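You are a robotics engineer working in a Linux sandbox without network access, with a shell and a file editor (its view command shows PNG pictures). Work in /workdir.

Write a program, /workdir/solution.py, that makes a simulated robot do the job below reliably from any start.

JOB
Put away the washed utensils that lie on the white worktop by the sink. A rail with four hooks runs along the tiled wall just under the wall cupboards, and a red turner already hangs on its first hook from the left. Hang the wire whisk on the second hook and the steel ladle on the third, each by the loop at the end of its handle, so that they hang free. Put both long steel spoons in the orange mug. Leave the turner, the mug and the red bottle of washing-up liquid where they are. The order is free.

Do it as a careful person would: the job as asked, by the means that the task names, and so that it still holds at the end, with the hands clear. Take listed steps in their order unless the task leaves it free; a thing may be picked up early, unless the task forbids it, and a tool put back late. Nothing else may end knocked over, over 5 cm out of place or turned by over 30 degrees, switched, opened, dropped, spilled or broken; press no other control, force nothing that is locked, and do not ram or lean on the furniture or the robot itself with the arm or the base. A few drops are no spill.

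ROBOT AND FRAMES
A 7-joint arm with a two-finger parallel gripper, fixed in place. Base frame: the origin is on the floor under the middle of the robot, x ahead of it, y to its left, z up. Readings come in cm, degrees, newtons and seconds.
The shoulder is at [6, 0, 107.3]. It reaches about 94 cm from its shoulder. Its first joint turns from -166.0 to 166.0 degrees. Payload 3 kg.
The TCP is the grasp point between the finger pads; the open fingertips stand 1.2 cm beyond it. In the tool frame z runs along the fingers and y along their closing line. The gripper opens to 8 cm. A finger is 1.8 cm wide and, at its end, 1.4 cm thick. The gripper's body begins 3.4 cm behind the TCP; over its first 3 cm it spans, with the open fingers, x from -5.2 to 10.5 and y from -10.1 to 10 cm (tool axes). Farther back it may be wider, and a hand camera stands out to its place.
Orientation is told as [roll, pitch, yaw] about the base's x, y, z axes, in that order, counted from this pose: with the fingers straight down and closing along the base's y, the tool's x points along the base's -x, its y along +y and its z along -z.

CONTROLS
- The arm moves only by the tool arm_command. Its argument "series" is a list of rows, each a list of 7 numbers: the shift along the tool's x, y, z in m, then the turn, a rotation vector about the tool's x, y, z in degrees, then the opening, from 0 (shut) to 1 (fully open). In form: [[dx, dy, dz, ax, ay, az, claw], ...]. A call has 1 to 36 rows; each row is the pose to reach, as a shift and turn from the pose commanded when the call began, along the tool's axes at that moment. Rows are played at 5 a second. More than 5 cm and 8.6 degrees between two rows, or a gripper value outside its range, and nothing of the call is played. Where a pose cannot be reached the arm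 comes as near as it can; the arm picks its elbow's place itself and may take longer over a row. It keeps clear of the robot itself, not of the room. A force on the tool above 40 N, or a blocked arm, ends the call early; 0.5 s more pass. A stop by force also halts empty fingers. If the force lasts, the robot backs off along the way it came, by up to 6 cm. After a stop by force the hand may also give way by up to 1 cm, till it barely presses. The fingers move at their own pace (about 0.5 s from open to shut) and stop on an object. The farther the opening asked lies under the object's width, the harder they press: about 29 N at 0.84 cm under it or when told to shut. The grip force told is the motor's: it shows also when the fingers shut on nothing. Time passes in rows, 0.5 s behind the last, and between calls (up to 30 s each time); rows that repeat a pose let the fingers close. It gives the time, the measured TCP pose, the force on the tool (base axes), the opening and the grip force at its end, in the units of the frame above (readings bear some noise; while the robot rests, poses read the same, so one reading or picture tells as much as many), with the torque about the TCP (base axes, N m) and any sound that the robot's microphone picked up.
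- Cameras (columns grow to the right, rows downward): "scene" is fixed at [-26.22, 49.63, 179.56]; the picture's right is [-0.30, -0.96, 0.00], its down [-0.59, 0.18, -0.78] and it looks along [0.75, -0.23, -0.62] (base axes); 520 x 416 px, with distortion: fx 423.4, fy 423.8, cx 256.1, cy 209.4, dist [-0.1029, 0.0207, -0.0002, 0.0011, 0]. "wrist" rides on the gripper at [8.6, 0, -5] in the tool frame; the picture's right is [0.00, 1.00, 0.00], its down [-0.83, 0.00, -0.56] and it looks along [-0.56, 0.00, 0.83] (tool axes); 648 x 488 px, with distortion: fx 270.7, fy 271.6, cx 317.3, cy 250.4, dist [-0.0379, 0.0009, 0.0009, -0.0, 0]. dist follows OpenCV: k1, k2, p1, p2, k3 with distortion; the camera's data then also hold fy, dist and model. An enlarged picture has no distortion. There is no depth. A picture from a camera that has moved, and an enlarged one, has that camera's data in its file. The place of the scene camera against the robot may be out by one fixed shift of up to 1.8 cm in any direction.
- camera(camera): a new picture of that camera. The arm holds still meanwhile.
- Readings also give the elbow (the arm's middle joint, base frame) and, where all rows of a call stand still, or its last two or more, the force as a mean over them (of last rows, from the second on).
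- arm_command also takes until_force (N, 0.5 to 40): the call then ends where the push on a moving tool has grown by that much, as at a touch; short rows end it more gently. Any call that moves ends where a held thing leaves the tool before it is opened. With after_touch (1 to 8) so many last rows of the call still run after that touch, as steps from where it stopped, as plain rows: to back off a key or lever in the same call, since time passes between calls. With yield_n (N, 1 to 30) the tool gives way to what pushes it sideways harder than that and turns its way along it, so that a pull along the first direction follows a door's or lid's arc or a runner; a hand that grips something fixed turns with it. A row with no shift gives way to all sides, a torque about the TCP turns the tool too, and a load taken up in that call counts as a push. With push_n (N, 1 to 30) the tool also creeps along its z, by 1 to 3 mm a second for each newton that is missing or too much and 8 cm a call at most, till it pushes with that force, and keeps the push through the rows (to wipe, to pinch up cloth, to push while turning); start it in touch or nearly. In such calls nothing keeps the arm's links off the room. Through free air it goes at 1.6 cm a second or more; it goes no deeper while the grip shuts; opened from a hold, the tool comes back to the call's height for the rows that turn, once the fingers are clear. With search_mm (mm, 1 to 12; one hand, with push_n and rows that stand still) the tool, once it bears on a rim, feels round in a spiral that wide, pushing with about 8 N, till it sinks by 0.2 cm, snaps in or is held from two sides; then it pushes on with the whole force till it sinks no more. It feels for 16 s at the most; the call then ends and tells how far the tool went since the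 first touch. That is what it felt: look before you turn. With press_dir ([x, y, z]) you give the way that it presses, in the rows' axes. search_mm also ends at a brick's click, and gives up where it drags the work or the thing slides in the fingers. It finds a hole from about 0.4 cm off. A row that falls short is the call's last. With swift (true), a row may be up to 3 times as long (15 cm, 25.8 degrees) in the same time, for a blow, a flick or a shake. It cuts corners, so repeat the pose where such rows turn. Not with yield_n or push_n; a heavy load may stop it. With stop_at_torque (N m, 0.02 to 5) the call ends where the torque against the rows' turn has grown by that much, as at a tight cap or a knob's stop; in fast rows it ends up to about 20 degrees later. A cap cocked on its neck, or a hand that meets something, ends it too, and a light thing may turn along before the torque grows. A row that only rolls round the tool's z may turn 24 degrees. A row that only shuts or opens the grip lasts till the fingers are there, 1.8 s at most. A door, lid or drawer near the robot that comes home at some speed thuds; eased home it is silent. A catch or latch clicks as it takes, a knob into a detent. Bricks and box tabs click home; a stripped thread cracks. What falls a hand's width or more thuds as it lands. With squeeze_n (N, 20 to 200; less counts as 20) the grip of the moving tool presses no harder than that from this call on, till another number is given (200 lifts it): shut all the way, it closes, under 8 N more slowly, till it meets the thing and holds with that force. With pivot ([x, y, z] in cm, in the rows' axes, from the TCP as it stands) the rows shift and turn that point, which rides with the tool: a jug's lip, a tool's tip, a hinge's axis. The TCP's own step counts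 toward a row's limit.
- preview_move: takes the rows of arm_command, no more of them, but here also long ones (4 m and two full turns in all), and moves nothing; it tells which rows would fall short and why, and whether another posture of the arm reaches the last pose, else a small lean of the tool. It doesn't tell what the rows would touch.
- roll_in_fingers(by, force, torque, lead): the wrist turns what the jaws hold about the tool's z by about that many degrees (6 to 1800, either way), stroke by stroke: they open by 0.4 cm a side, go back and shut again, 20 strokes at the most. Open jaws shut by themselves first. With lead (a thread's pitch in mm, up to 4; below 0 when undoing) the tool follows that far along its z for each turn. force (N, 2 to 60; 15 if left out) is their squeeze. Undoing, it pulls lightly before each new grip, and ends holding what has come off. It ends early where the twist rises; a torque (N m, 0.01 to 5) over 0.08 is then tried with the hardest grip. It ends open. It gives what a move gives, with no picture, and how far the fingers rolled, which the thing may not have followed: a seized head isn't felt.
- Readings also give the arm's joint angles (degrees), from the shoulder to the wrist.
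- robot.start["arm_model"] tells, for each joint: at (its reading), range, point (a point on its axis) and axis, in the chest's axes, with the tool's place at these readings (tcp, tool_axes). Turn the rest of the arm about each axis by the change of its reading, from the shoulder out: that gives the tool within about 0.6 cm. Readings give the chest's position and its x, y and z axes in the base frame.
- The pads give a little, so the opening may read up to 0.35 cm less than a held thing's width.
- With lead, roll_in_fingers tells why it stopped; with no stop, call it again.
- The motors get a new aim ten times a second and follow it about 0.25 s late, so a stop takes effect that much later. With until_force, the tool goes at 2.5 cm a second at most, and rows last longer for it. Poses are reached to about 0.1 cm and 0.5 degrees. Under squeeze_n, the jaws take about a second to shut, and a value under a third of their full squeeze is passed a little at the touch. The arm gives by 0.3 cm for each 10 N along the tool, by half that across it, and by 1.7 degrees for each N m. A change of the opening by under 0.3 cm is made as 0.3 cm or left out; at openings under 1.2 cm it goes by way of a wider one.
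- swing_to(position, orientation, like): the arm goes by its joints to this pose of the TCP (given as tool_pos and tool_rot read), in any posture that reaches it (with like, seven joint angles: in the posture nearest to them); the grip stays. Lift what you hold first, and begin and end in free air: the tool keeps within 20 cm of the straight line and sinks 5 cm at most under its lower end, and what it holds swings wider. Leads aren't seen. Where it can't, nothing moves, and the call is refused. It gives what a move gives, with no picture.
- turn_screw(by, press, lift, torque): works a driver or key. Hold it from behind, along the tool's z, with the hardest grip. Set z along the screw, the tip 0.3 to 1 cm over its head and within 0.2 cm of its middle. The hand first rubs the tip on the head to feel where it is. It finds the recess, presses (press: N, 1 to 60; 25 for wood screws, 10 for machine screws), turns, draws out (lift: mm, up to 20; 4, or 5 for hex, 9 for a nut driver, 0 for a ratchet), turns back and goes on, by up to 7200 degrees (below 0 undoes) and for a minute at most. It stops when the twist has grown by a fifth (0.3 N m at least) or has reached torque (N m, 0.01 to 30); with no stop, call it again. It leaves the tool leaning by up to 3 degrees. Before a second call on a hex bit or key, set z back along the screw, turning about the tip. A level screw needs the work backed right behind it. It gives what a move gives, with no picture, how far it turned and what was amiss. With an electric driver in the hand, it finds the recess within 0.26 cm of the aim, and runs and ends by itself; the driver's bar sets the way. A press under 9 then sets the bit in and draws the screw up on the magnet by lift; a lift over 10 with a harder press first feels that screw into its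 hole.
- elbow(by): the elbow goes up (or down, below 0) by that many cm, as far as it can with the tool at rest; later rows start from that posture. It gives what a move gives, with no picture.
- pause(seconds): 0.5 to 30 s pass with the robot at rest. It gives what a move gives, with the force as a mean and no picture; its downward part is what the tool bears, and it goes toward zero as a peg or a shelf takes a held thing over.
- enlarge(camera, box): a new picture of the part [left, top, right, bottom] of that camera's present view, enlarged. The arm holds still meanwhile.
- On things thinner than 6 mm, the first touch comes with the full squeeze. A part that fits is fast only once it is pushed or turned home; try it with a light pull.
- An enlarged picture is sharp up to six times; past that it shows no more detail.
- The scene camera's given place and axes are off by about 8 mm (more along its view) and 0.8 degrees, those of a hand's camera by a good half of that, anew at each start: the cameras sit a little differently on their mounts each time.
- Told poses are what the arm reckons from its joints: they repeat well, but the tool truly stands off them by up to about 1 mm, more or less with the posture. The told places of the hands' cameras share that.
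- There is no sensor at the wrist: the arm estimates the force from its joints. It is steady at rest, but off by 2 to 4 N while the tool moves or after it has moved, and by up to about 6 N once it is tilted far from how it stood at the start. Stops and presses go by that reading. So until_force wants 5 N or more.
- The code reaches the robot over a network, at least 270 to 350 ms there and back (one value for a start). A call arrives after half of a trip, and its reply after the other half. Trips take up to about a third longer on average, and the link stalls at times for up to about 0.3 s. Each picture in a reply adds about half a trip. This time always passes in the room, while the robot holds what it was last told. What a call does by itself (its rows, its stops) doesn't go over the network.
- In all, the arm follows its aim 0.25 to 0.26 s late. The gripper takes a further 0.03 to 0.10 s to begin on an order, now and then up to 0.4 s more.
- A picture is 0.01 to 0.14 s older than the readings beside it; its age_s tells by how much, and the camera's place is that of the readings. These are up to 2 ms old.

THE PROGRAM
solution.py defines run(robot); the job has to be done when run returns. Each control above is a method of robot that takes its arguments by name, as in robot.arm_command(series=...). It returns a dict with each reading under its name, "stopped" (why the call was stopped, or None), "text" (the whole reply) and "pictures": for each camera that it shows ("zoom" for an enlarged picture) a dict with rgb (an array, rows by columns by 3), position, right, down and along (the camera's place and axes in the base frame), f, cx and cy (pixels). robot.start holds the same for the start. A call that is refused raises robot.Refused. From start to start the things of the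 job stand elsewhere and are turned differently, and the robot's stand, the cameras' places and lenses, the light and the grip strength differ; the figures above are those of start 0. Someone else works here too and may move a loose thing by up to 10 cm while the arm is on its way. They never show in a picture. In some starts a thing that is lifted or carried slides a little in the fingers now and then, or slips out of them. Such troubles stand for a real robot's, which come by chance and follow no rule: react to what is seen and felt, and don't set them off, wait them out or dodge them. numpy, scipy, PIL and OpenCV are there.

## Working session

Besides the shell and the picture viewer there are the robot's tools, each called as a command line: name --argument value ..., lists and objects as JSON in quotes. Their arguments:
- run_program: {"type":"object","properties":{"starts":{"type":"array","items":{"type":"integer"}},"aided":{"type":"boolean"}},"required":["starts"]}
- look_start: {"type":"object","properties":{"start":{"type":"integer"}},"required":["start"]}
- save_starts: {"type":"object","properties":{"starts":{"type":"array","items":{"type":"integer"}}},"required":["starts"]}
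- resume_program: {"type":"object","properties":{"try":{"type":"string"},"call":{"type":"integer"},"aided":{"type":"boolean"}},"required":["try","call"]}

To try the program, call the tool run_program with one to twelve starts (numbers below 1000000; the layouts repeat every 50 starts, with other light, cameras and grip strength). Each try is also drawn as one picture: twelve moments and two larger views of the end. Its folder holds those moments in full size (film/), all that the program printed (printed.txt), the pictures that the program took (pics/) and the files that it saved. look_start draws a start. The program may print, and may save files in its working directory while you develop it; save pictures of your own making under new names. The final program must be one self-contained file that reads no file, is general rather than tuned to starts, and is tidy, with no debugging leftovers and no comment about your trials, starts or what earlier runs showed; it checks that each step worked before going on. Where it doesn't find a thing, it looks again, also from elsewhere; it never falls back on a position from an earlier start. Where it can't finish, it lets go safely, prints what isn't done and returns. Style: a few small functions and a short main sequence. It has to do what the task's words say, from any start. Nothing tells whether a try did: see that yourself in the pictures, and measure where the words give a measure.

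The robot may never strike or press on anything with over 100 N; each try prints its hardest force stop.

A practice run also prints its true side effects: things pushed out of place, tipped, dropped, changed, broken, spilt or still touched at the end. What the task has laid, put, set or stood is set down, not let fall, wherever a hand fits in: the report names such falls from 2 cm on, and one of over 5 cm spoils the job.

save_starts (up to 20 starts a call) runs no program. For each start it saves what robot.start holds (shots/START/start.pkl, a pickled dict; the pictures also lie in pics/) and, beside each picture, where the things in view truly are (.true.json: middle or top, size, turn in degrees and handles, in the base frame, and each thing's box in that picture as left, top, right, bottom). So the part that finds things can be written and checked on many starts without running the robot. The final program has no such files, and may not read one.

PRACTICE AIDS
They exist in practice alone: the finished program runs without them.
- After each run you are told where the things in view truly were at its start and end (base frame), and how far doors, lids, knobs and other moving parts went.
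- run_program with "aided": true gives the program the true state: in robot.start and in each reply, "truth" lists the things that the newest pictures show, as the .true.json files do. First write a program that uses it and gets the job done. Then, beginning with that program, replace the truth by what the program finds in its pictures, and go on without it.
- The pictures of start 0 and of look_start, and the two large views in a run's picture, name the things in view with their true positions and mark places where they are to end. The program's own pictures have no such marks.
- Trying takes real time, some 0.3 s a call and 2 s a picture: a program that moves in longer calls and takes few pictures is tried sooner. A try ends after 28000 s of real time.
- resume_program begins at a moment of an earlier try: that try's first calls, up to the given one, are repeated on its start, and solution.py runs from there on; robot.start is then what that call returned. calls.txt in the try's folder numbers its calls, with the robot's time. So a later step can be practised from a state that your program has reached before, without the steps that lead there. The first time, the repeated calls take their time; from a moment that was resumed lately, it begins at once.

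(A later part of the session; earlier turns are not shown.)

```bash
cd /workdir && cat src/h_pick.py src/i_hang.py; cat dev/ex9.py dev/dbg.py build.sh logs.sh
```

```text
# ---------------------------------------------------------------- picking up and laying down

FINGERTIPS = np.array(list(itertools.product((-0.9, 0.9), (-1, 1), [1.2])))


def back(tool, distance):
    return tool @ pose(-distance * Z)


def grip(along, slant, roll=0.0, height=0.0, swivel=0.0):
    """The tool's pose on a handle, so far from its end, with the camera on the end's side."""
    return pose((-along, 0, height)) @ turn(Z, swivel) @ turn(X, 180 + roll) @ turn(Y, slant)


def grips(kind, place):
    """Ways to take a thing that lies in this pose, with their costs.  The ladle must be held where it balances."""
    roll = roll_of(place)
    if kind is WHISK:
        return [(abs(along - 9) + abs(lean - roll - 5) / 5 - slant / 10, grip(along, slant, lean - roll))
                for along in (8, 9) for slant in (18, 26) for lean in range(-15, 16, 6)]
    if kind is LADLE:
        return [(abs(along - 17) + abs(swivel) / 5 - slant / 5, grip(along, slant, np.clip(roll, -12, 12) - roll, 0.87, swivel))
                for along in (16, 17) for slant in (0, -6) for swivel in (-8, 0, 8)]
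    return [(abs(along - 5) / 3 + abs(swivel) / 10 - slant / 10, grip(along, slant - 1.2, 0, 0, swivel))
            for along in (2, 3, 4, 5, 6) for slant in (0, -10) for swivel in (-15, 0, 15)]


def roll_of(place):
    """By how much a thing is rolled about its handle, from -90 to 90."""
    return np.degrees(np.arctan(place[2, 1] / place[2, 2]))


def on_top(tool, opening):
    """The pose, raised as far as the fingertips need to clear the worktop."""
    lowest = carry(tool, FINGERTIPS * (1, opening / 2 + 1.3, 1))[:, 2].min()
    return pose(max(0, WORKTOP + 0.04 - lowest) * Z) @ tool


def plan_grip(arm, name, place):
    """The handiest grip on a thing, as a pose on the thing, and the posture from which to come down to it."""
    kind = KINDS[name]
    costs, tools = zip(*[(cost, on_top(place @ hold, kind.opening)) for cost, hold in grips(kind, place)])
    with arm.allowing(name):
        order = arm.ranked(tools, costs, kind.opening)
        number, joints = arm.plan([[back(tools[k], 12), tools[k]] for k in order], kind.opening)
    return between(place, tools[order[number]]), joints


def look_closely(arm, name, place, spread=1.0):
    """Where a thing lies now, as seen from here, after a guess."""
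    kind = KINDS[name]
    view = arm.look(carry(place, kind.outline[:, :3]), 2 * spread)
    view = view.in_colour() if kind is MUG else view
    found, _ = settle([view], kind, place, spread)
    score = match([view], kind.outline, found[None], 1.1, slack=2)[0] / max(view.shows(carry(found, kind.outline[:, :3])), 0.25)
    note("close", name, score, as_six(between(place, found)), view.index)
    if score < 0.45:
        raise Failed(f"the {name} is no longer where it was seen")
    arm.clutter[name] = carry_balls(found, kind.balls)
    return found


def find_loop(arm, place):
    """The whisk's pose with its loop in the x-z plane, from a look at the loop from each side."""
    views = []
    for side in (-1, 1):
        look_down(arm, place[:3, 3], 20, carry(place, (-3, side * 11, 0)) * (1, 1, 0) - place[:3, 3] * (1, 1, 0))
        place = look_closely(arm, "whisk", place)
        views.append(arm.look(carry(place, [(0.5, 0, 0), (-3, 0, 0)]), 1.5))
    place = fit(views, WHISK_LOOP, place, (0.2, 0.15, 0.15, 20, 0.5, 1), 2, tries=2)[0]
    place, score = max((fit(views, WHISK_LOOP, place @ turn(X, roll), (0.1, 0.05, 0.05, 10, 0.3, 0.5), 1.5, tries=1) for roll in range(0, 180, 36)),
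                       key=lambda found: found[1])
    note("loop", score, place[:3, 3], roll_of(place), view_ids(views))
    if score < 0.3:
        raise Failed("the whisk's loop can't be made out")
    return place @ turn(X, 180 * (place[2, 2] < 0))


def check_grip(arm, name):
    if abs(arm.width - KINDS[name].width) > 0.4:
        raise Failed(f"the {name} is not between the fingers")


def see_held(arm, name, held):
    """The pose of the held thing in the tool's frame.  It is taken to have slid only where it no longer matches."""
    kind = KINDS[name]
    check_grip(arm, name)
    view = arm.look(carry(arm.tool @ held, kind.end[:, :3]), 1).in_hand()
    facing = held @ turn(X, np.degrees(np.arctan(held[1, 2] / held[1, 1])))
    pinch = facing @ pose(np.linalg.inv(facing)[:3, 3])
    outline = moved(between(pinch, facing), kind.end)
    for spread, needed in (((0.03, 0.06, 0, 0, 0, 0.4), 0.62), ((0.5 * (kind is not LADLE), 0.06, 0.15, 0, 5, 0.4), 0.5)):
        found, score = fit([view], outline, pinch, spread, 1.2, flipped=1)
        note("held", name, score, as_six(between(pinch, found)), arm.width, view.index)
        if score > needed:
            held = found @ between(pinch, held)
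            arm.load = carry_balls(held, kind.balls[kind.balls[:, 0] < -5])
            return held
    raise Failed(f"the {name} has shifted in the fingers")


def close_on(arm, name, place):
    """Shut the fingers on a thing that lies on the worktop; gives its pose in the tool's frame."""
    kind, roll = KINDS[name], turn(X, roll_of(place))
    hold, joints = plan_grip(arm, name, place)
    arm.travel(joints)
    arm.opening = kind.opening
    for distance, spread in ((4, 1), (0, 0.4)):
        place = look_closely(arm, name, place, spread) @ roll
        tool = on_top(place @ hold, kind.opening)
        arm.move(back(tool, 4))
    arm.move(tool, step=0.7, until_force=10)
    note("down", as_six(between(tool, arm.tool)), arm.reading["ft_force"], arm.reading["stopped"])
    if np.linalg.norm(between(tool, arm.tool)[:3, 3]) > 0.5:
        raise Failed(f"the fingers met something on their way to the {name}")
    arm.move(openings=(0, 0, 0))
    note("grip", arm.width, arm.reading["grip_force"])
    check_grip(arm, name)
    held = between(arm.tool, place)
    held = turn(Z, -heading(held[:3, 0])) @ held
    held[1, 3] = 0
    return held


def pick(arm, name, place):
    """Lift a thing off the worktop; gives its pose in the tool's frame."""
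    if name == "whisk":
        place = find_loop(arm, place)
    held = close_on(arm, name, place)
    del arm.clutter[name]
    arm.move(pose(2 * Z) @ arm.aim, step=0.7)
    arm.move(pose(11 * Z) @ arm.aim, step=2)
    return see_held(arm, name, held)


def lay_down(arm, name, held, place):
    """Lay the held thing on the worktop in this pose and take the hand away."""
    kind = KINDS[name]
    tool = on_top(place @ np.linalg.inv(held), kind.opening)
    arm.travel(arm.plan([[pose(13 * Z) @ tool, tool]])[1])
    arm.move(pose(3 * Z) @ tool)
    arm.move(tool, step=0.5, until_force=8)
    arm.move(openings=[kind.opening] * 3)
    arm.load = NO_BALLS
    arm.move(back(arm.aim, 12), openings=[8])
    arm.clutter[name] = carry_balls(place, kind.balls)


# ---------------------------------------------------------------- hanging

SEAT = 142.3                                           # the height of a hook's wire at its lowest
HOOKS = {"whisk": 0, "ladle": -10, "nothing": -20}
HOOK_WIRE = np.array([(-1.4, 0, 1.9), (-1.4, 0, 0.6), (-1.2, 0, 0.2), (-0.75, 0, 0), (0.75, 0, 0), (1.2, 0, 0.2), (1.4, 0, 0.6), (1.4, 0, 4)])
HOOK_OUTLINE = rod(*np.c_[HOOK_WIRE, np.full(8, 0.19)], spacing=0.1)
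HOOK_BALLS = {f"hook for {name}": np.c_[HOOK_WIRE + (0, y, SEAT), np.full(8, 0.3)] for name, y in HOOKS.items()}
HANGING = {"whisk": pose(-0.2 * Z) @ turn(Y, -90) @ turn(X, 90),
           "ladle": turn(Y, -90) @ turn(X, 90) @ turn(Y, -10) @ pose(-0.55 * X)}


def attitude(twist, rise, roll, swing=0):
    """A thing turned from lying with its end towards the wall.  At a roll of 90 the hand is on its right."""
    return turn(Z, twist) @ turn(Y, -rise) @ turn(X, roll) @ turn(Y, -swing)


def find_hook(arm, name):
    """The pose of a thing's hook, from a look at it from each side."""
    hook, views = pose((0, HOOKS[name], SEAT)), []
    for side in (1, -1):
        arm.face(hook[:3, 3] + Z, [carry(hook, (-ahead, side * 13, -3)) for ahead in (14, 17, 21, 26)])
        views.append(arm.look(carry(hook, HOOK_WIRE), 2))
    found, score = fit(views, HOOK_OUTLINE, hook, (0.5, 0.5, 0.2, 0, 0, 0), 1.5, flipped=1)
    note("hook", name, score, found[:3, 3], view_ids(views))
    if score < 0.35:
        raise Failed(f"the hook for the {name} can't be made out")
    return found


def plan_hanging(arm, name, held, hook, way_in, entries, exits):
    """The best attitudes in which to bring a thing to its hook and to let go of it, and the posture to begin in.

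    way_in gives the thing's poses for an entry attitude; entries and exits are lists of costs and attitudes."""
    tool = lambda T: hook @ T @ np.linalg.inv(held)
    with arm.allowing(f"hook for {name}"):
        ins = arm.ranked([tool(way_in(turned)[-3]) for _, turned in entries], np.array([cost for cost, _ in entries]))
        outs = arm.ranked([tool(pose(-0.4 * X) @ turned) for _, turned in exits], np.array([cost for cost, _ in exits]))
        pairs = [(entries[ins[i]][1], exits[outs[j]][1]) for i, j in sorted(np.ndindex(min(len(ins), 20), min(len(outs), 20)), key=sum)]
        number, joints = arm.plan([*map(tool, way_in(entry)), tool(pose(-0.4 * X) @ leaving)] for entry, leaving in pairs)
    note("plan", name, number, [np.round(as_six(T)[3:]) for T in pairs[number]], joints)
    return (*pairs[number], joints)


def whisk_way(entry):
    """The loop's way: to under the hook's tip, round it in front, over it and down."""
    outwards = -unit(entry[:3, 0] * (1, 1, 0))
    return [pose(HOOK_WIRE[0] + out * outwards + up * Z) @ entry
            for out, up in ((4, -4), (0, -4), (2, -3.5), (2, 0.7), (0, 0.7), (0, 0.4), (0, -0.9))]


def thread_whisk(arm, held, hook):
    """Bring the whisk's loop over the hook's tip, try it with a tug, and swing the whisk down."""
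    entries = [((rise / 15) ** 2 + (roll / 15) ** 2 + abs(twist - 30) / 60, attitude(twist, rise, -90 - roll))
               for twist in (15, 30, 45, 60) for rise in (5, 10, 15, 20, 24) for roll in range(-10, 31, 5)]
    exits = [((90 - rise) / 6 + (twist / 30) ** 2 + (swing / 15) ** 2, attitude(twist, rise, -90, swing))
             for twist in (20, 30, 40) for rise in range(35, 76, 5) for swing in (-10, 0, 10, 20)]
    entry, leaving, joints = plan_hanging(arm, "whisk", held, hook, whisk_way, entries, exits)
    arm.travel(joints)
    tool = lambda T: hook @ T @ np.linalg.inv(held)
    _, under, *around, over, _, threaded = whisk_way(entry)
    held = see_held(arm, "whisk", held)
    views = []
    for way in ([under], around, [over]):
        arm.move(*map(tool, way), step=1.5)
        views.append(arm.look(carry(hook, HOOK_WIRE[:5]), 0.8))
        views[-1].hide(carry_balls(arm.tool @ held, ball_row((-1.3, 0, 0, 0.6), (-8, 0, 0, 0.6), 12)))
    seen, score = fit(views, HOOK_OUTLINE[HOOK_OUTLINE[:, 0] < 0.5], hook, (0.2, 0.2, 0.1, 0, 0, 0), 1.5, flipped=1)
    note("hook again", score, seen[:3, 3] - hook[:3, 3], view_ids(views))
    hook = seen if score > 0.35 else hook
    for aside in (0, 0.3, -0.3, 0.6, -0.6, 1, -1):
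        held = see_held(arm, "whisk", held)
        shift = pose(aside * unit(np.cross(Z, entry[:3, 0])))
        arm.move(tool(shift @ over))
        arm.move(tool(shift @ threaded), step=0.15, until_force=10)
        note("lowered", aside, (arm.tool @ held)[:3, 3] - hook[:3, 3], arm.reading["ft_force"], arm.reading["stopped"])
        arm.look(carry(hook, HOOK_WIRE[:2]), 1.5)
        if not arm.reading["stopped"]:
            arm.move(tool(shift @ threaded @ pose(-1.3 * X)), step=0.1, until_force=10)
            note("tug", (arm.tool @ held)[:3, 3] - hook[:3, 3], arm.reading["ft_force"], arm.reading["stopped"])
            if arm.reading["stopped"]:
                break
        arm.move(pose(1.8 * Z) @ arm.aim, step=0.5)
    else:
        raise Failed("the whisk's loop would not go over its hook")
    hook = pose(np.clip(aside, -0.6, 0.6) / 2 * unit(np.cross(Z, entry[:3, 0]))) @ hook
    swing = [entry @ nudge(as_six(between(entry, leaving)) * share) for share in np.linspace(0, 1, 9)]
    bend = [(-1.4, 0, 1)] + [(-0.75 - 0.65 * np.cos(angle), 0, 0.65 - 0.65 * np.sin(angle)) for angle in np.radians(np.linspace(10, 75, 8))]
    arm.move(*[tool(pose(point) @ turned) for point, turned in zip(bend, swing)], step=0.3, swivel=4)
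    note("swung", arm.reading["ft_force"])


def ladle_way(entry, aside=0.0):
    """From the front to above the hook, sideways till the handle leans on the wire, and down along it."""
    def leaning(x, z, press):
        place = pose((x + aside, 0, z)) @ entry @ pose(-0.75 * X)
        return pose((carry(np.linalg.inv(place), (-1, 0, 0.7))[2] - 0.56 + 0) / entry[1, 2] * Y + press * Y) @ place
    high = 2.7 + 2 * entry[2, 0]
    return [leaning(*step) for step in ((-5, high, -1.3), (-0.4, high, -1.3), (-0.4, high, 0.4), (0.2, 2.2, 0.4), (0, -1.2, 0.3))]


def thread_ladle(arm, held, hook):
    """Lower the ladle's bent end over the hook till the hook bears it, and swing the ladle down."""
    entries = [((90 - rise) / 10 + (twist / 10) ** 2 + ((swing - 10) / 20) ** 2, attitude(twist, rise, 90, swing))
               for twist in (0, -6, -12) for rise in range(45, 81, 5) for swing in (0, 10, 20, 30)]
    exits = [((90 - rise) / 10 + (twist / 20) ** 2 + ((swing - 10) / 10) ** 2, attitude(twist, rise, 90, swing))
             for twist in (0, -10, -20) for rise in range(40, 81, 5) for swing in (5, 10, 15, 20)]
    entry, leaving, joints = plan_hanging(arm, "ladle", held, hook, ladle_way, entries, exits)
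    arm.travel(joints)
    tool = lambda T: hook @ T @ np.linalg.inv(held)
    for aside in (0, -0.3, 0.3):
        held = see_held(arm, "ladle", held)
        front, *over, low = ladle_way(entry, aside)
        arm.move(*map(tool, (front, *over)), step=0.7)
        A = arm.aim
        for T in glide(A, tool(low), 0.25, 8):
            arm.move(T, step=0.15, until_force=12)
            note("   step", carry(np.linalg.inv(hook) @ arm.tool @ held, 0.75 * X), arm.reading["ft_force"], arm.reading["wrist_torque"], arm.width)
            if arm.reading["stopped"]: break
        arch = carry(np.linalg.inv(hook) @ arm.tool @ held, 0.75 * X)
        note("lowered", aside, arch, arm.reading["ft_force"], arm.reading["stopped"], "expected", 0.19 + 1.02 * entry[0, 0])
        if arm.reading["stopped"] and arch[2] < 1.3 + entry[0, 0]:
            break
        arm.move(*map(tool, (*over[::-1], front)), step=0.7)
    else:
        raise Failed("the ladle would not catch on its hook")
    held = see_held(arm, "ladle", held)
    arch = carry(np.linalg.inv(hook) @ arm.tool @ held, 0.75 * X) + 0.2 * Z
    arm.move(*[tool(pose(arch) @ T @ pose(-0.75 * X)) for T in [entry, *glide(entry, leaving, 1, 3)]], swivel=4)
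    note("swung", arm.reading["ft_force"])


def hang(arm, name, held, hook):
    """Hang the held thing on its hook and take the hand away."""
    (thread_whisk if name == "whisk" else thread_ladle)(arm, held, hook)
    arm.move(openings=np.arange(arm.width + 0.3, 8, 0.35))
    arm.load, arm.opening = NO_BALLS, 8
    arm.move(back(arm.aim, 6), step=1)
    arm.clutter[name] = carry_balls(hook @ HANGING[name], KINDS[name].balls)
def run(robot):
    import traceback
    arm=Arm(robot); get_bearings(arm); arm.clutter.update(HOOK_BALLS); places=survey(arm,KINDS)
    for name in ('whisk','ladle'):
      hook=find_hook(arm,name); truth_of('hook')
      for attempt in range(3):
        try:
            held=pick(arm,name,places[name])
        except Failed as e:
            note('FAILED',e); arm.move(openings=[KINDS[name].opening]*2); arm.load=NO_BALLS; arm.move(pose(10*Z)@arm.aim,openings=[8]); places.update(survey(arm,[name])); continue
        try: hang(arm,name,held,hook)
        except Failed: note(traceback.format_exc()); return
        arm.face(carry(hook,(0,0,-10)),[carry(hook,(-b,-8,-8)) for b in (26,30,35)]); arm.look(); arm.look(carry(hook,HOOK_WIRE),2); truth_of(name)
        break

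import pickle, time
np.set_printoptions(precision=2,suppress=True,linewidth=200)
_N=[0]; TAG=['']
_vinit=View.__init__
def _view_init(self,arm,picture):
    _vinit(self,arm,picture)
    p=dict(picture); p['rgb']=cv2.imencode('.png',np.ascontiguousarray(picture['rgb']))[1]
    r={k:v for k,v in arm.reading.items() if k not in('pictures',)}
    if _N[0]==0:
        s=dict(arm.robot.start); s['pictures']={'wrist':dict(s['pictures']['wrist'])}; pickle.dump(s,open('start.pkl','wb'))
    import sys
    f=sys._getframe(1); names=[]
    while f is not None and len(names)<3:
        if f.f_code.co_name not in('look','<listcomp>','<genexpr>','_w'): names.append(f.f_code.co_name)
        f=f.f_back
    self.index=_N[0]
    pickle.dump(dict(pic=p,reading=r,base=arm.base,mount=arm.mount,tag=TAG[0] or names[0]),open('view%03d.pkl'%_N[0],'wb')); _N[0]+=1
View.__init__=_view_init
_T0=time.time(); _ARM=[None]
_ainit=Arm.__init__
def _arm_init(self,robot): _ainit(self,robot); _ARM[0]=self
Arm.__init__=_arm_init
def note(*a):
    import sys
    f=lambda x: '%.2f'%x if isinstance(x,(float,np.floating)) else str(x)
    with open('log.txt','a') as o: o.write('[%.0f/%.0f] '%(_ARM[0].reading['time_s'],time.time()-_T0)+' '.join(map(f,a))+'\n')
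def view_ids(views): return [v.index for v in views]
_FITS=[]; _fit=fit
def fit(views,outline,start,*a,**k):
    T,sc=_fit(views,outline,start,*a,**k)
    import sys
    pickle.dump(dict(ids=view_ids(views),riding=views[0].riding,outline=outline,start=start,T=T,score=sc,base=_ARM[0].base,mount=_ARM[0].mount,by=sys._getframe(1).f_code.co_name,a=a,k=k),open('fits.pkl','ab'))
    return T,sc
def truth_of(name):
    for t in _ARM[0].reading.get('truth',[]):
        if name.split()[-1] in t['name']: note('   truth',t['name'],carry(_ARM[0].base,t.get('centre',t.get('top'))),t['yaw'],t.get('tilt'))
#!/bin/sh
cd /workdir; cat src/[a-y]_*.py dev/dbg.py dev/$1.py > solution.py; python -c "import ast;ast.parse(open('/workdir/solution.py').read())"; python -m pyflakes solution.py 2>/dev/null | head
#!/bin/sh
n=${1:-$(ls /workdir/runs | tail -1 | cut -c1-3)}
for d in /workdir/runs/${n}_*; do echo "== $d"; cut -c1-${2:-220} $d/log.txt; done
```

```bash
cd /workdir && ./build.sh ex9 && cat dev/env.py dev/t_grasp.py dev/fits.py dev/mont.py; ls runs | tail -8; ls shots | wc -l
```

```text
import sys,glob,pickle,json,time,types
sys.path.insert(0,'/workdir/dev')
from mont import mont
for _f in sorted(glob.glob('/workdir/src/[a-y]_*.py')): exec(compile(open(_f).read(),_f,'exec'))
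np.set_printoptions(precision=2,suppress=True,linewidth=200)
def L(f): return pickle.load(open(f,'rb'))
def things0(s):
    T={}
    for c in ('scene','wrist'):
        for t in json.load(open(f'/workdir/shots/{s}/pics/000_{c}.true.json'))['things']:
            T[(t['name'],tuple(t.get('centre',[0])))]=t
    return list(T.values())
def true_kitchen(ts):
    for t in ts:
        if 'hook' in t['name'] and 'top' in t:
            K=pose((*t['top'][:2],0))@turn(Z,t['yaw']+90)
            return K@pose(10*Y) if 'third' in t['name'] else K
def fake_arm(start): return Arm(types.SimpleNamespace(start=start))
def draw(view,outline,T,im=None,col=(0,255,0),rad=1):
    im=view.rgb.copy() if im is None else im
    P=carry(T,outline[:,:3]); t=outline[:,3:6]@T[:3,:3].T
    P=P+unit(np.cross(t,P-view.pose[:3,3]))*outline[:,6:]
    for p in view.project(P)[0]:
        if np.abs(p).max()<3000: cv2.circle(im,(int(p[0]*16),int(p[1]*16)),int(rad*16),col,-1,cv2.LINE_AA,4)
    return im
def load_run(d):
    arm=fake_arm(L(d+'/start.pkl')); vs=[]
    for f in sorted(glob.glob(d+'/view*.pkl')):
        r=L(f); p=r['pic']; p['rgb']=cv2.imdecode(p['rgb'],1); arm.reading=r['reading']; arm.base=r['base']; arm.mount=r['mount']
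        v=View(arm,p); v.tag=r['tag']; v.reading=r['reading']; v.base0=r['base']; v.mount0=r['mount']; vs.append(v)
    return arm,vs
def rectv(view,T,xr,yr,ppc=60,gain=1,grid=1):
    xs=np.arange(xr[0],xr[1],1/ppc); ys=np.arange(yr[1],yr[0],-1/ppc)
    P=carry(T,np.stack([*np.meshgrid(xs,ys),np.zeros((len(ys),len(xs)))],-1))
    im=np.clip(view.sample(view.rgb,P)*float(gain),0,255).astype(np.uint8); ov=im.copy()
    if grid:
      for x in np.arange(np.ceil(xr[0]/grid)*grid,xr[1],grid):
        A=int(round((x-xr[0])*ppc)); cv2.line(ov,(A,0),(A,im.shape[0]),(0,255,255),1)
        for o in (im,ov): cv2.putText(o,'%g'%x,(A+2,12),0,.4,(255,0,0),1)
      for y in np.arange(np.ceil(yr[0]/grid)*grid,yr[1],grid):
        B=int(round((yr[1]-y)*ppc)); cv2.line(ov,(0,B),(im.shape[1],B),(0,255,255),1)
        for o in (im,ov): cv2.putText(o,'%g'%y,(2,B-2),0,.4,(255,0,0),1)
    return cv2.addWeighted(im,.7,ov,.3,0)
def note(*a): print(*a)
def view_ids(v): return ''
from t_find import *
B=L('bases.pkl')
def setup(s):
    arm=fake_arm(L(f'/workdir/shots/{s}/start.pkl')); arm.base=B[s]; P={}; ts=things0(s); K=true_kitchen(ts)
    if K is not None: arm.base=np.linalg.inv(K)
    for t in ts:
        if t['name'] in KINDS:
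            n=t['name'] if 'spoon' not in t['name'] else 'first spoon' if 'first spoon' not in P else 'second spoon'
            k=KINDS[t['name']][0]; T=truth_pose(arm.base,t); T[2,3]=k.height; P[n]=T@k.lying
        if t['name']=='mug': P['mug']=arm.base@pose((*t['centre'][:2],100.2))@turn(Z,t['yaw'])@pose((-1.95,0,0))
    KK={"mug": MUG, "ladle": LADLE, "first spoon": SPOON, "second spoon": SPOON, "whisk": WHISK}
    arm.clutter={n:carry_balls(T,KK[n].balls) for n,T in P.items()}
    return arm,P
if __name__=='__main__':
  for s in range(40):
    arm,P=setup(s); out=f'{s} {len(P)}'
    for n in ('first spoon','second spoon'):
        if n not in P: continue
        own=arm.clutter.pop(n); other=[k for k in arm.clutter if 'spoon' in k]
        for k in ('whisk','ladle'): arm.clutter.pop(k,None)
        res=[]
        for yaws in ((0,),(-20,20)):
            tools=np.array([P[n]@pose((-d,0,0))@turn(Z,yw)@turn(X,180)@turn(Y,90-b)@pose((0,0,-.9)) for d in (2.5,4,5.5,7) for b in (90,100) for yw in yaws])
            res.append(arm.hand_room(tools,2.2).max())
        arm.clutter[n]=own; out+=' | %s yaw %4.0f room %.1f %.1f'%(P[n][:2,3],heading(P[n][:3,0]),*res)+(' <<<' if res[0]<.5 else '')
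    print(out)
from env import *
def load_fits(d):
    F=[]
    with open(d+'/fits.pkl','rb') as f:
        while True:
            try: F.append(pickle.load(f))
            except EOFError: return F
def overlay(arm,vs,f,i,crop=None):
    arm.base,arm.mount=f['base'],f['mount']; v=vs[i].in_hand() if f['riding'] else vs[i]
    im=draw(v,f['outline'],f['start'],col=(255,0,0),rad=.7); im=draw(v,f['outline'],f['T'],im,rad=.9)
    if crop:
        p=v.project(carry(f['T'],f['outline'][:,:3]))[0]; lo=np.clip(p.min(0)-crop,0,None).astype(int); hi=(p.max(0)+crop).astype(int)
        if (hi>lo+5).all() and lo[0]<im.shape[1]-5 and lo[1]<im.shape[0]-5: im=im[lo[1]:hi[1],lo[0]:hi[0]]
    return im
if __name__=='__main__':
    d=sys.argv[1]; arm,vs=load_run(d); F=load_fits(d)
    if len(sys.argv)==2:
        for k,f in enumerate(F):
            if len(f['ids'])>1 or f['by'] not in('settle','refine_kitchen') or f['ids'][0]>3: print(k,f['by'],f['ids'],'%.2f'%f['score'],as_six(between(f['start'],f['T'])))
    else:
        ims=[];lab=[]
        for a in sys.argv[4:]:
            if a[0]=='v': ims.append(vs[int(a[1:])].rgb); lab.append(a+' '+vs[int(a[1:])].tag); continue
            k=int(a.rstrip('c')); f=F[k]
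            for i in f['ids']: ims.append(overlay(arm,vs,f,i,30*(a[-1]=='c'))); lab.append('%d %s v%d %.2f'%(k,f['by'],i,f['score']))
        mont(ims,'/workdir/v/a.png',int(sys.argv[2]),int(sys.argv[3]),int(int(sys.argv[3])*.753),labels=lab)
import sys,pickle,numpy as np,cv2
from PIL import Image
def load(f):
    return pickle.load(open(f,'rb'))['rgb'] if f.endswith('.pkl') else np.array(Image.open(f).convert('RGB'))
def mont(ims,out,cols=3,w=640,h=None,labels=None):
    h=h or int(w*ims[0].shape[0]/ims[0].shape[1]); rows=(len(ims)+cols-1)//cols
    M=np.zeros((rows*h,cols*w,3),np.uint8)
    for i,im in enumerate(ims):
        if im.ndim==2: im=np.dstack([im]*3)
        s=min(w/im.shape[1],h/im.shape[0]); im=cv2.resize(np.ascontiguousarray(im),None,fx=s,fy=s,interpolation=cv2.INTER_AREA if s<1 else cv2.INTER_CUBIC)[:h,:w]
        if labels: im=cv2.putText(im.copy(),str(labels[i]),(4,14),0,.5,(255,255,0),1)
        M[i//cols*h:i//cols*h+im.shape[0],i%cols*w:i%cols*w+im.shape[1]]=im
    Image.fromarray(M).save(out)
if __name__=='__main__':
    mont([load(f) for f in sys.argv[4:]],sys.argv[1],int(sys.argv[2]),int(sys.argv[3]))
015_start16
015_start18
015_start6
016_start16
017_start16
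018_start16
019_start16
020_start16
40
```

run_program --starts '[16,6,18,10]' --aided true

```text
start 16: the program ran to its end; ended at 330 s after 191 calls; force stops 0; side effects: ladle is still touched; picture: runs/021_start16/film.png
truly, at the start (base frame, cm): long spoon middle [48.6, 14.8, 91.2], turned -134.0 degrees; mug middle [59.7, -8.7, 95.6], turned -113.0 degrees; whisk middle [30.4, 40.3, 93.7], turned -135.0 degrees; ladle middle [38.2, 32.5, 95.4], turned -135.0 degrees; long spoon middle [46.3, 20.2, 91.2], turned -135.0 degrees
truly, at the end (base frame, cm): long spoon middle [48.6, 14.8, 91.2], turned -134.0 degrees; mug middle [59.7, -8.7, 95.6], turned -113.0 degrees; whisk middle [45.8, 75.0, 128.3], turned -40.0 degrees; ladle middle [49.0, 59.0, 132.4], turned -155.0 degrees; long spoon middle [46.3, 20.2, 91.2], turned -135.0 degrees; turner middle [39.8, 82.3, 126.6], turned -135.0 degrees; tap spout middle [26.3, 83.3, 118.2], turned to 0.0 degrees (shut 0.0, open 60.0); tap lever middle [36.0, 84.6, 98.2], turned to -0.0 degrees (shut 0.0, open 40.0); washing-up liquid middle [71.4, 46.0, 102.2], turned -45.0 degrees
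truly, parts that move: tap spout turns from 0 (shut) to 60 (open) degrees: 0 at the start, 0 to 0 on the way, 0 at the end; waste dryer lid turns from 0 (shut) to 95 (open) degrees: -0 at the start, -0 to -0 on the way, -0 at the end; food waste dryer start key slides from 0 (shut) to 2 (open) mm: -0 at the start, -0 to -0 on the way, -0 at the end; purifier temperature dial turns from 0 (shut) to 120 (open) degrees: -0 at the start, -0 to -0 on the way, -0 at the end; purifier half cup key slides from 0 (shut) to 2 (open) mm: -0 at the start, -0 to -0 on the way, -0 at the end; purifier full cup key slides from 0 (shut) to 2 (open) mm: -0 at the start, -0 to -0 on the way, -0 at the end; hot water unlock key slides from 0 (shut) to 2 (open) mm: -0 at the start, -0 to -0 on the way, -0 at the end; food waste dryer stop key slides from 0 (shut) to 2 (open) mm: -0 at the start, -0 to -0 on the way, -0 at the end

start 6: the program ran to its end; ended at 327 s after 185 calls; force stops 0; side effects: none; picture: runs/021_start6/film.png
truly, at the start (base frame, cm): long spoon middle [44.3, 1.6, 91.2], turned 163.0 degrees; mug middle [60.8, -17.2, 95.6], turned 142.0 degrees; whisk middle [30.4, 33.2, 93.7], turned -135.0 degrees; ladle middle [38.2, 25.5, 95.4], turned -135.0 degrees; third utensil rail hook top [54.1, 61.2, 142.5], turned -45.0 degrees; long spoon middle [55.8, 16.3, 91.2], turned -150.0 degrees
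truly, at the end (base frame, cm): long spoon middle [44.3, 1.6, 91.2], turned 163.0 degrees; mug middle [60.8, -17.2, 95.6], turned 142.0 degrees; whisk middle [45.8, 67.9, 128.3], turned -40.0 degrees; second utensil rail hook top [47.0, 68.2, 142.5], turned -45.0 degrees; ladle middle [55.6, 60.1, 127.5], turned 118.0 degrees; third utensil rail hook top [54.1, 61.2, 142.5], turned -45.0 degrees; long spoon middle [55.8, 16.3, 91.2], turned -150.0 degrees; turner middle [39.8, 75.2, 126.6], turned -135.0 degrees; waste dryer lid middle [76.9, 18.9, 113.8], turned to -0.0 degrees (shut 0.0, open 95.0); washing-up liquid middle [71.4, 38.9, 102.2], turned -45.0 degrees
truly, parts that move: waste dryer lid turns from 0 (shut) to 95 (open) degrees: -0 at the start, -0 to -0 on the way, -0 at the end; food waste dryer start key slides from 0 (shut) to 2 (open) mm: -0 at the start, -0 to -0 on the way, -0 at the end; purifier temperature dial turns from 0 (shut) to 120 (open) degrees: -0 at the start, -0 to -0 on the way, -0 at the end; purifier half cup key slides from 0 (shut) to 2 (open) mm: -0 at the start, -0 to -0 on the way, -0 at the end; purifier full cup key slides from 0 (shut) to 2 (open) mm: -0 at the start, -0 to -0 on the way, -0 at the end; hot water unlock key slides from 0 (shut) to 2 (open) mm: -0 at the start, -0 to -0 on the way, -0 at the end; food waste dryer stop key slides from 0 (shut) to 2 (open) mm: -0 at the start, -0 to -0 on the way, -0 at the end; tap spout turns from 0 (shut) to 60 (open) degrees: 0 at the start, 0 to 0 on the way, 0 at the end

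start 18: the program ran to its end; ended at 250 s after 149 calls; force stops 0; side effects: ladle is still touched; picture: runs/021_start18/film.png
truly, at the start (base frame, cm): long spoon middle [60.6, 50.4, 91.2], turned -168.0 degrees; mug middle [82.3, 41.4, 95.6], turned -28.0 degrees; whisk middle [15.1, 64.3, 93.7], turned 83.0 degrees; ladle middle [29.0, 55.0, 95.4], turned -90.0 degrees; long spoon middle [39.1, 50.7, 91.2], turned 2.0 degrees
truly, at the end (base frame, cm): long spoon middle [60.6, 50.4, 91.2], turned -168.0 degrees; mug middle [82.3, 41.4, 95.6], turned -28.0 degrees; whisk middle [4.3, 90.5, 128.3], turned 5.0 degrees; ladle middle [28.9, 55.0, 108.3], turned -90.0 degrees; long spoon middle [39.1, 50.7, 91.2], turned 2.0 degrees; food waste dryer start key middle [58.5, 66.8, 98.0], slid to -0.0 (shut 0.0, open 0.2); food waste dryer stop key middle [63.5, 66.8, 98.0], slid to -0.0 (shut 0.0, open 0.2); washing-up liquid middle [43.0, 88.0, 102.2], turned 0.0 degrees; food waste dryer middle [61.0, 78.0, 101.0], turned 0.0 degrees; waste dryer lid middle [61.0, 77.8, 113.8], turned to -0.0 degrees (shut 0.0, open 95.0)
truly, parts that move: waste dryer lid turns from 0 (shut) to 95 (open) degrees: -0 at the start, -0 to -0 on the way, -0 at the end; food waste dryer start key slides from 0 (shut) to 2 (open) mm: -0 at the start, -0 to -0 on the way, -0 at the end; purifier temperature dial turns from 0 (shut) to 120 (open) degrees: -0 at the start, -0 to -0 on the way, -0 at the end; purifier half cup key slides from 0 (shut) to 2 (open) mm: -0 at the start, -0 to -0 on the way, -0 at the end; purifier full cup key slides from 0 (shut) to 2 (open) mm: -0 at the start, -0 to -0 on the way, -0 at the end; hot water unlock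 key slides from 0 (shut) to 2 (open) mm: -0 at the start, -0 to -0 on the way, -0 at the end; food waste dryer stop key slides from 0 (shut) to 2 (open) mm: -0 at the start, -0 to -0 on the way, -0 at the end; tap spout turns from 0 (shut) to 60 (open) degrees: 0 at the start, 0 to 0 on the way, 0 at the end

start 10: the program ran to its end; ended at 332 s after 191 calls; force stops 0; side effects: ladle is still touched; picture: runs/021_start10/film.png
truly, at the start (base frame, cm): long spoon middle [20.5, 27.0, 91.2], turned 30.0 degrees; mug middle [36.1, 14.2, 95.6], turned -147.0 degrees; whisk middle [9.2, 54.4, 93.7], turned -135.0 degrees; ladle middle [17.0, 46.7, 95.4], turned -135.0 degrees; long spoon middle [39.0, 31.1, 91.2], turned -123.0 degrees
truly, at the end (base frame, cm): long spoon middle [20.5, 27.0, 91.2], turned 30.0 degrees; mug middle [36.1, 14.2, 95.6], turned -147.0 degrees; whisk middle [24.6, 89.2, 128.3], turned -37.0 degrees; ladle middle [27.7, 73.3, 132.5], turned -156.0 degrees; long spoon middle [39.0, 31.1, 91.2], turned -123.0 degrees; turner middle [18.6, 96.4, 126.6], turned -135.0 degrees; tap spout middle [5.1, 97.5, 118.2], turned to 0.0 degrees (shut 0.0, open 60.0); tap lever middle [14.8, 98.8, 98.2], turned to -0.0 degrees (shut 0.0, open 40.0); washing-up liquid middle [50.2, 60.1, 102.2], turned -45.0 degrees
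truly, parts that move: purifier temperature dial turns from 0 (shut) to 120 (open) degrees: -0 at the start, -0 to -0 on the way, -0 at the end; purifier half cup key slides from 0 (shut) to 2 (open) mm: -0 at the start, -0 to -0 on the way, -0 at the end; waste dryer lid turns from 0 (shut) to 95 (open) degrees: -0 at the start, -0 to -0 on the way, -0 at the end; food waste dryer start key slides from 0 (shut) to 2 (open) mm: -0 at the start, -0 to -0 on the way, -0 at the end; food waste dryer stop key slides from 0 (shut) to 2 (open) mm: -0 at the start, -0 to -0 on the way, -0 at the end; tap spout turns from 0 (shut) to 60 (open) degrees: 0 at the start, 0 to 0 on the way, 0 at the end; purifier full cup key slides from 0 (shut) to 2 (open) mm: -0 at the start, -0 to -0 on the way, -0 at the end; hot water unlock key slides from 0 (shut) to 2 (open) mm: -0 at the start, -0 to -0 on the way, -0 at the end
```

```bash
cd /workdir && ./logs.sh 021 200 | grep -v "^ *File\|^    \|planned\|close\|truth"
```

```text
== /workdir/runs/021_start10
[114/165] hook whisk 0.64 [ -0.85   0.8  142.39] [5, 6]
[138/195] loop 0.60 [-23.29 -12.06  92.25] 17.46 [8, 10]
[150/209] down [ 0.04  0.02 -0.05 -0.27  0.03  0.05] [0.6, 1.4, -0.8] None
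[152/211] grip 1.95 44.10
[155/218] held whisk 0.95 [-0.   -0.07 -0.    0.   -0.    0.07] 1.95 13
[155/218] plan whisk 1 [array([-82., -60.,  31.]), array([-70., -67.,   6.])] [  72.38   20.16   10.67   80.48 -125.47   52.99 -143.04]
[167/238] held whisk 0.68 [-0.15 -0.03  0.    0.    0.   -0.41] 1.95 14
[174/249] hook again 0.37 [0.13 0.   0.21] [15, 16, 17]
[174/251] held whisk 0.88 [ 0.02  0.03  0.    0.   -0.    0.12] 1.95 18
[179/257] lowered 0 [-1.37  0.    0.95] [-0.1, 2.8, -0.9] None
[182/261] tug [-1.49 -0.02  0.94] [-1.6, 6.9, -0.4] stopped in row 4: the force on the tool changed by as much as was asked; the commanded pose now lies on the row's line, as far along as the tool got
[186/269] swung [-3.1, 3.1, -1.5]
[251/354] hook ladle 0.76 [ -0.64  -9.27 142.46] [22, 23]
[275/381] down [-0.    0.01 -0.01 -0.12 -0.2   0.25] [-0.1, 1.4, 0.9] None
[277/383] grip 1.15 44.60
[281/390] held ladle 1.18 [-0.08 -0.16 -0.    0.   -0.   -0.41] 1.15 26
[281/390] plan ladle 0 [array([ 83., -62.,  48.]), array([ 75., -72.,  45.])] [ 54.76  24.77  12.48  81.21 101.63  67.5   88.91]
[304/426] held ladle 0.77 [-0.    0.16  0.   -0.   -0.    0.09] 1.15 27
[310/433]    step [0.26 0.68 1.98] [1.9, 1.3, -3.9] [0.12, 0.09, 0.34] 1.15
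[311/435]    step [0.19 0.71 1.66] [2.0, 1.7, -5.5] [0.22, 0.2, 0.33] 1.15
[313/436]    step [0.18 0.71 1.48] [1.7, 0.4, -5.2] [0.17, 0.15, 0.26] 1.15
[314/438]    step [0.13 0.8  1.23] [1.7, 1.0, -5.0] [0.13, 0.11, 0.31] 1.15
[315/439]    step [0.16 0.78 0.94] [0.3, 0.8, -4.2] [0.1, 0.11, 0.26] 1.15
[316/441]    step [0.11 0.78 0.77] [0.0, 0.8, -4.2] [0.16, 0.11, 0.24] 1.15
[318/442]    step [0.03 0.82 0.59] [0.4, 0.0, -3.3] [0.28, 0.09, 0.12] 1.15
[319/444]    step [0.03 0.8  0.5 ] [0.7, 0.5, -0.4] [0.25, 0.09, 0.08] 1.15
[320/446]    step [-0.03  0.72  0.5 ] [2.2, 1.1, 5.3] [0.16, 0.02, 0.12] 1.15
[321/447]    step [-0.01  0.68  0.48] [3.1, 1.9, 8.5] [0.09, 0.02, 0.1] 1.15
[322/449]    step [-0.04  0.65  0.49] [4.7, 1.7, 11.9] [0.08, 0.0, 0.13] 1.15
[325/452]    step [-0.03  0.68 -0.08] [8.9, 1.6, 18.6] [0.56, 0.04, 0.22] 1.15
[326/454]    step [-0.12  0.73 -0.19] [9.4, 1.3, 20.7] [0.59, -0.06, 0.16] 1.12
[327/456]    step [-0.2   0.76 -0.4 ] [8.1, 0.8, 20.8] [0.54, 0.0, 0.06] 1.12
[327/456] lowered 0 [-0.2   0.76 -0.4 ] [8.1, 0.8, 20.8] None expected 0.53
[332/462] Traceback (most recent call last):
<run_path>.Failed: the arm stopped: short of its aim

== /workdir/runs/021_start16
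[95/141] hook whisk 0.67 [ -0.38   0.1  142.53] [5, 6]
[115/165] loop 0.62 [-22.87 -12.47  92.17] 17.54 [8, 10]
[146/199] down [-0.03  0.04 -0.02 -0.13 -0.24  0.21] [-0.2, 0.4, 1.5] None
[148/201] grip 1.93 34.30
[151/209] held whisk 0.99 [-0.08 -0.01  0.   -0.   -0.    0.35] 1.93 13
[151/209] plan whisk 0 [array([-93., -36.,   9.]), array([-60., -78., -11.])] [  75.96   13.04   -4.83   93.24 -119.66   73.74 -147.36]
[164/230] held whisk 0.78 [ 0.01 -0.28  0.   -0.   -0.    0.57] 1.93 14
[171/242] hook again 0.59 [ 0.03 -0.04  0.03] [15, 16, 17]
[171/244] held whisk 0.71 [-0.    0.03  0.   -0.   -0.   -0.65] 1.93 18
[177/251] lowered 0 [-1.42  0.02  0.98] [-0.3, 4.7, 1.3] None
[179/255] tug [-1.46  0.03  0.9 ] [0.3, 5.5, 2.0] stopped in row 3: the force on the tool changed by as much as was asked; the commanded pose now lies on the row's line, as far along as the tool got
[187/267] swung [-1.6, 6.1, 1.5]
[244/332] hook ladle 0.61 [ -0.38  -9.88 142.52] [22, 23]
[272/360] down [-0.02  0.06 -0.04  0.09  0.1   0.14] [-0.4, 0.5, 1.2] None
[273/362] grip 1.11 33.80
[277/369] held ladle 1.23 [ 0.05 -0.04 -0.    0.    0.    0.41] 1.11 26
[277/369] plan ladle 0 [array([ 83., -62.,  48.]), array([ 75., -72.,  45.])] [41.39 28.41 -2.06 76.69 99.63 94.68 96.15]
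[302/402] held ladle 0.52 [-0.04  0.16 -0.    0.   -0.   -0.25] 1.11 27
[302/402] held ladle 0.73 [ 0.    0.2  -0.19  0.    0.96 -0.41] 1.11 27
[308/409]    step [0.13 0.72 1.99] [-1.8, 1.0, 0.4] [0.38, -0.49, -0.02] 1.11
[309/411]    step [0.1  0.73 1.74] [-2.5, 1.0, 1.7] [0.22, -0.48, -0.1] 1.11
[311/413]    step [0.11 0.78 1.54] [-2.3, -0.5, 0.9] [0.29, -0.46, -0.12] 1.11
[312/415]    step [0.09 0.84 1.22] [-0.8, 0.8, 0.8] [0.23, -0.4, 0.0] 1.11
[313/416]    step [0.08 0.82 1.03] [-0.6, 0.7, 0.4] [0.3, -0.39, 0.01] 1.11
[315/418]    step [0.08 0.92 0.74] [-0.8, 0.3, 0.6] [0.15, -0.55, 0.06] 1.11
[316/420]    step [0.09 0.94 0.45] [-0.6, -0.5, 1.1] [0.02, -0.52, 0.06] 1.11
[317/421]    step [0.08 0.97 0.2 ] [-0.7, 0.3, 0.4] [0.17, -0.46, 0.09] 1.11
[319/423]    step [-0.01  0.92  0.08] [-0.7, 0.7, 2.7] [0.29, -0.47, 0.08] 1.11
[320/425]    step [-0.15  0.99 -0.19] [0.2, -0.7, 2.9] [0.45, -0.55, 0.08] 1.13
[321/427]    step [-0.2   1.   -0.23] [0.7, -0.3, 6.0] [0.53, -0.54, 0.06] 1.13
[323/429]    step [-0.19  0.97 -0.25] [1.6, 0.4, 8.8] [0.55, -0.52, 0.03] 1.13
[324/430]    step [-0.21  0.96 -0.25] [3.2, 1.5, 14.0] [0.46, -0.52, 0.05] 1.13
[326/432]    step [-0.25  0.87 -0.26] [4.8, 2.1, 17.9] [0.41, -0.45, -0.11] 1.11
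[326/432] lowered 0 [-0.25  0.87 -0.26] [4.8, 2.1, 17.9] None expected 0.53
[330/438] Traceback (most recent call last):
<run_path>.Failed: the arm stopped: short of its aim

== /workdir/runs/021_start18
[81/114] hook whisk 0.84 [ -0.24   0.14 142.56] [5, 6]
[109/152] loop 0.65 [-41.07  -8.82  92.24] 16.94 [8, 10]
[124/168] down [-0.02 -0.05 -0.04 -0.13 -0.09 -0.02] [1.1, 0.3, 3.7] None
[126/170] grip 1.96 31.10
[129/177] held whisk 0.77 [-0.13  0.26 -0.   -0.   -0.    0.32] 1.96 13
[129/178] plan whisk 6 [array([-91., -40.,   5.]), array([-69., -70., -14.])] [  89.86   20.24    3.78   80.48 -126.96   51.22 -133.99]
[143/201] held whisk 0.59 [ 0.11 -0.2  -0.   -0.    0.   -0.3 ] 1.96 14
[143/201] held whisk 0.97 [ 0.37 -0.18 -0.14  0.    2.26 -0.11] 1.96 14
[150/213] hook again 0.78 [ 0.18 -0.31 -0.12] [15, 16, 17]
[150/215] held whisk 1.02 [-0.04  0.04 -0.   -0.   -0.   -0.23] 1.96 18
[156/222] lowered 0 [-1.35 -0.03  0.91] [5.5, 5.3, -0.8] None
[158/226] tug [-1.36  0.01  1.  ] [4.7, 5.7, -1.6] stopped in row 5: the force on the tool changed by as much as was asked; the commanded pose now lies on the row's line, as far along as the tool got
[164/237] swung [2.5, 5.3, 3.2]
[221/300] hook ladle 0.58 [ -0.24  -9.87 142.63] [22, 23]
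[244/325] down [-0.03  0.02 -0.02  0.   -0.   -0.03] [1.2, -0.2, 2.8] None
[246/327] grip 1.21 31.00
[249/334] held ladle 0.88 [-0.02  0.11 -0.    0.   -0.    0.55] 1.21 26
[249/338] Traceback (most recent call last):
<run_path>.Failed: the arm can't get there

== /workdir/runs/021_start6
[86/130] hook whisk 0.97 [ -0.18   0.15 142.41] [5, 6]
[106/155] loop 0.54 [-22.73 -12.88  92.09] 16.69 [8, 10]
[131/184] down [ 0.05  0.03 -0.05 -0.2   0.04  0.07] [0.3, -1.4, 0.6] None
[133/186] grip 1.96 32.00
[137/192] held whisk 0.87 [-0.    0.23 -0.   -0.   -0.    0.12] 1.96 13
[137/195] plan whisk 30 [array([-86., -39.,   6.]), array([-60., -78., -11.])] [  95.68    4.31  -24.69  101.71 -105.96   75.16 -142.54]
[148/212] held whisk 0.82 [ 0.   -0.09 -0.   -0.    0.   -0.07] 1.96 14
[154/224] hook again 0.82 [ 0.02 -0.23 -0.06] [15, 16, 17]
[154/226] held whisk 1.09 [ 0.05 -0.05  0.   -0.   -0.   -0.03] 1.96 18
[160/232] lowered 0 [-1.42  0.06  1.03] [-1.2, -1.6, -4.7] None
[162/236] tug [-1.42  0.01  1.05] [0.4, 1.8, -4.6] stopped in row 5: the force on the tool changed by as much as was asked; the commanded pose now lies on the row's line, as far along as the tool got
[170/248] swung [-2.0, 2.1, 1.3]
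[221/306] hook ladle 0.73 [ -0.21  -9.86 142.42] [22, 23]
[244/332] down [-0.02 -0.01 -0.01  0.11  0.1  -0.15] [-0.3, 0.2, 0.9] None
[246/335] grip 1.20 32.00
[249/342] held ladle 0.77 [ 0.06  0.16 -0.   -0.   -0.    0.07] 1.20 26
[249/342] plan ladle 0 [array([ 83., -62.,  48.]), array([ 83., -62.,  48.])] [ 46.52  21.29 -14.82  86.94 101.63 102.99  94.42]
[273/380] held ladle 0.44 [-0.   -0.08  0.   -0.    0.    0.08] 1.20 27
[273/381] held ladle 0.63 [ -0.    -0.03  -0.66   0.   -11.36   0.06] 1.20 27
[279/390]    step [0.18 0.67 2.06] [-2.0, -2.6, -2.6] [0.62, -0.03, 0.05] 1.20
[280/391]    step [0.18 0.78 1.7 ] [-2.1, -2.5, -2.6] [0.6, -0.05, -0.04] 1.20
[282/393]    step [0.18 0.79 1.53] [-1.7, -2.6, -2.8] [0.59, -0.04, -0.04] 1.20
[283/395]    step [0.18 0.84 1.24] [-0.4, -3.1, -2.4] [0.52, 0.09, -0.09] 1.20
[284/397]    step [0.05 0.79 1.11] [-0.2, -4.0, -0.8] [0.74, 0.02, -0.23] 1.20
[285/398]    step [-0.01  0.79  0.92] [0.7, -2.7, 0.6] [0.93, -0.11, -0.04] 1.22
[287/400]    step [-0.    0.86  0.71] [0.6, -2.8, 1.3] [0.9, -0.18, -0.01] 1.22
[288/402]    step [-0.01  0.85  0.68] [2.5, -1.6, 6.1] [0.67, -0.17, 0.07] 1.22
[289/404]    step [-0.02  0.84  0.69] [4.5, -0.6, 11.6] [0.65, -0.09, 0.04] 1.22
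[290/405]    step [-0.07  0.82  0.69] [7.0, 0.9, 15.8] [0.56, -0.07, 0.07] 1.22
[292/408]    step [-0.16  0.71  0.68] [-0.8, -4.2, -0.8] [0.68, -0.05, -0.01] 1.22
[292/408] lowered 0 [-0.16  0.71  0.68] [-0.8, -4.2, -0.8] stopped in row 6: the force on the tool changed by as much as was asked; the commanded pose now lies on the row's line, as far along as the t
[292/410] held ladle 0.64 [ 0.02  0.02 -0.   -0.    0.    1.84] 1.22 28
[294/412] swung [0.9, -1.2, -0.9]
```

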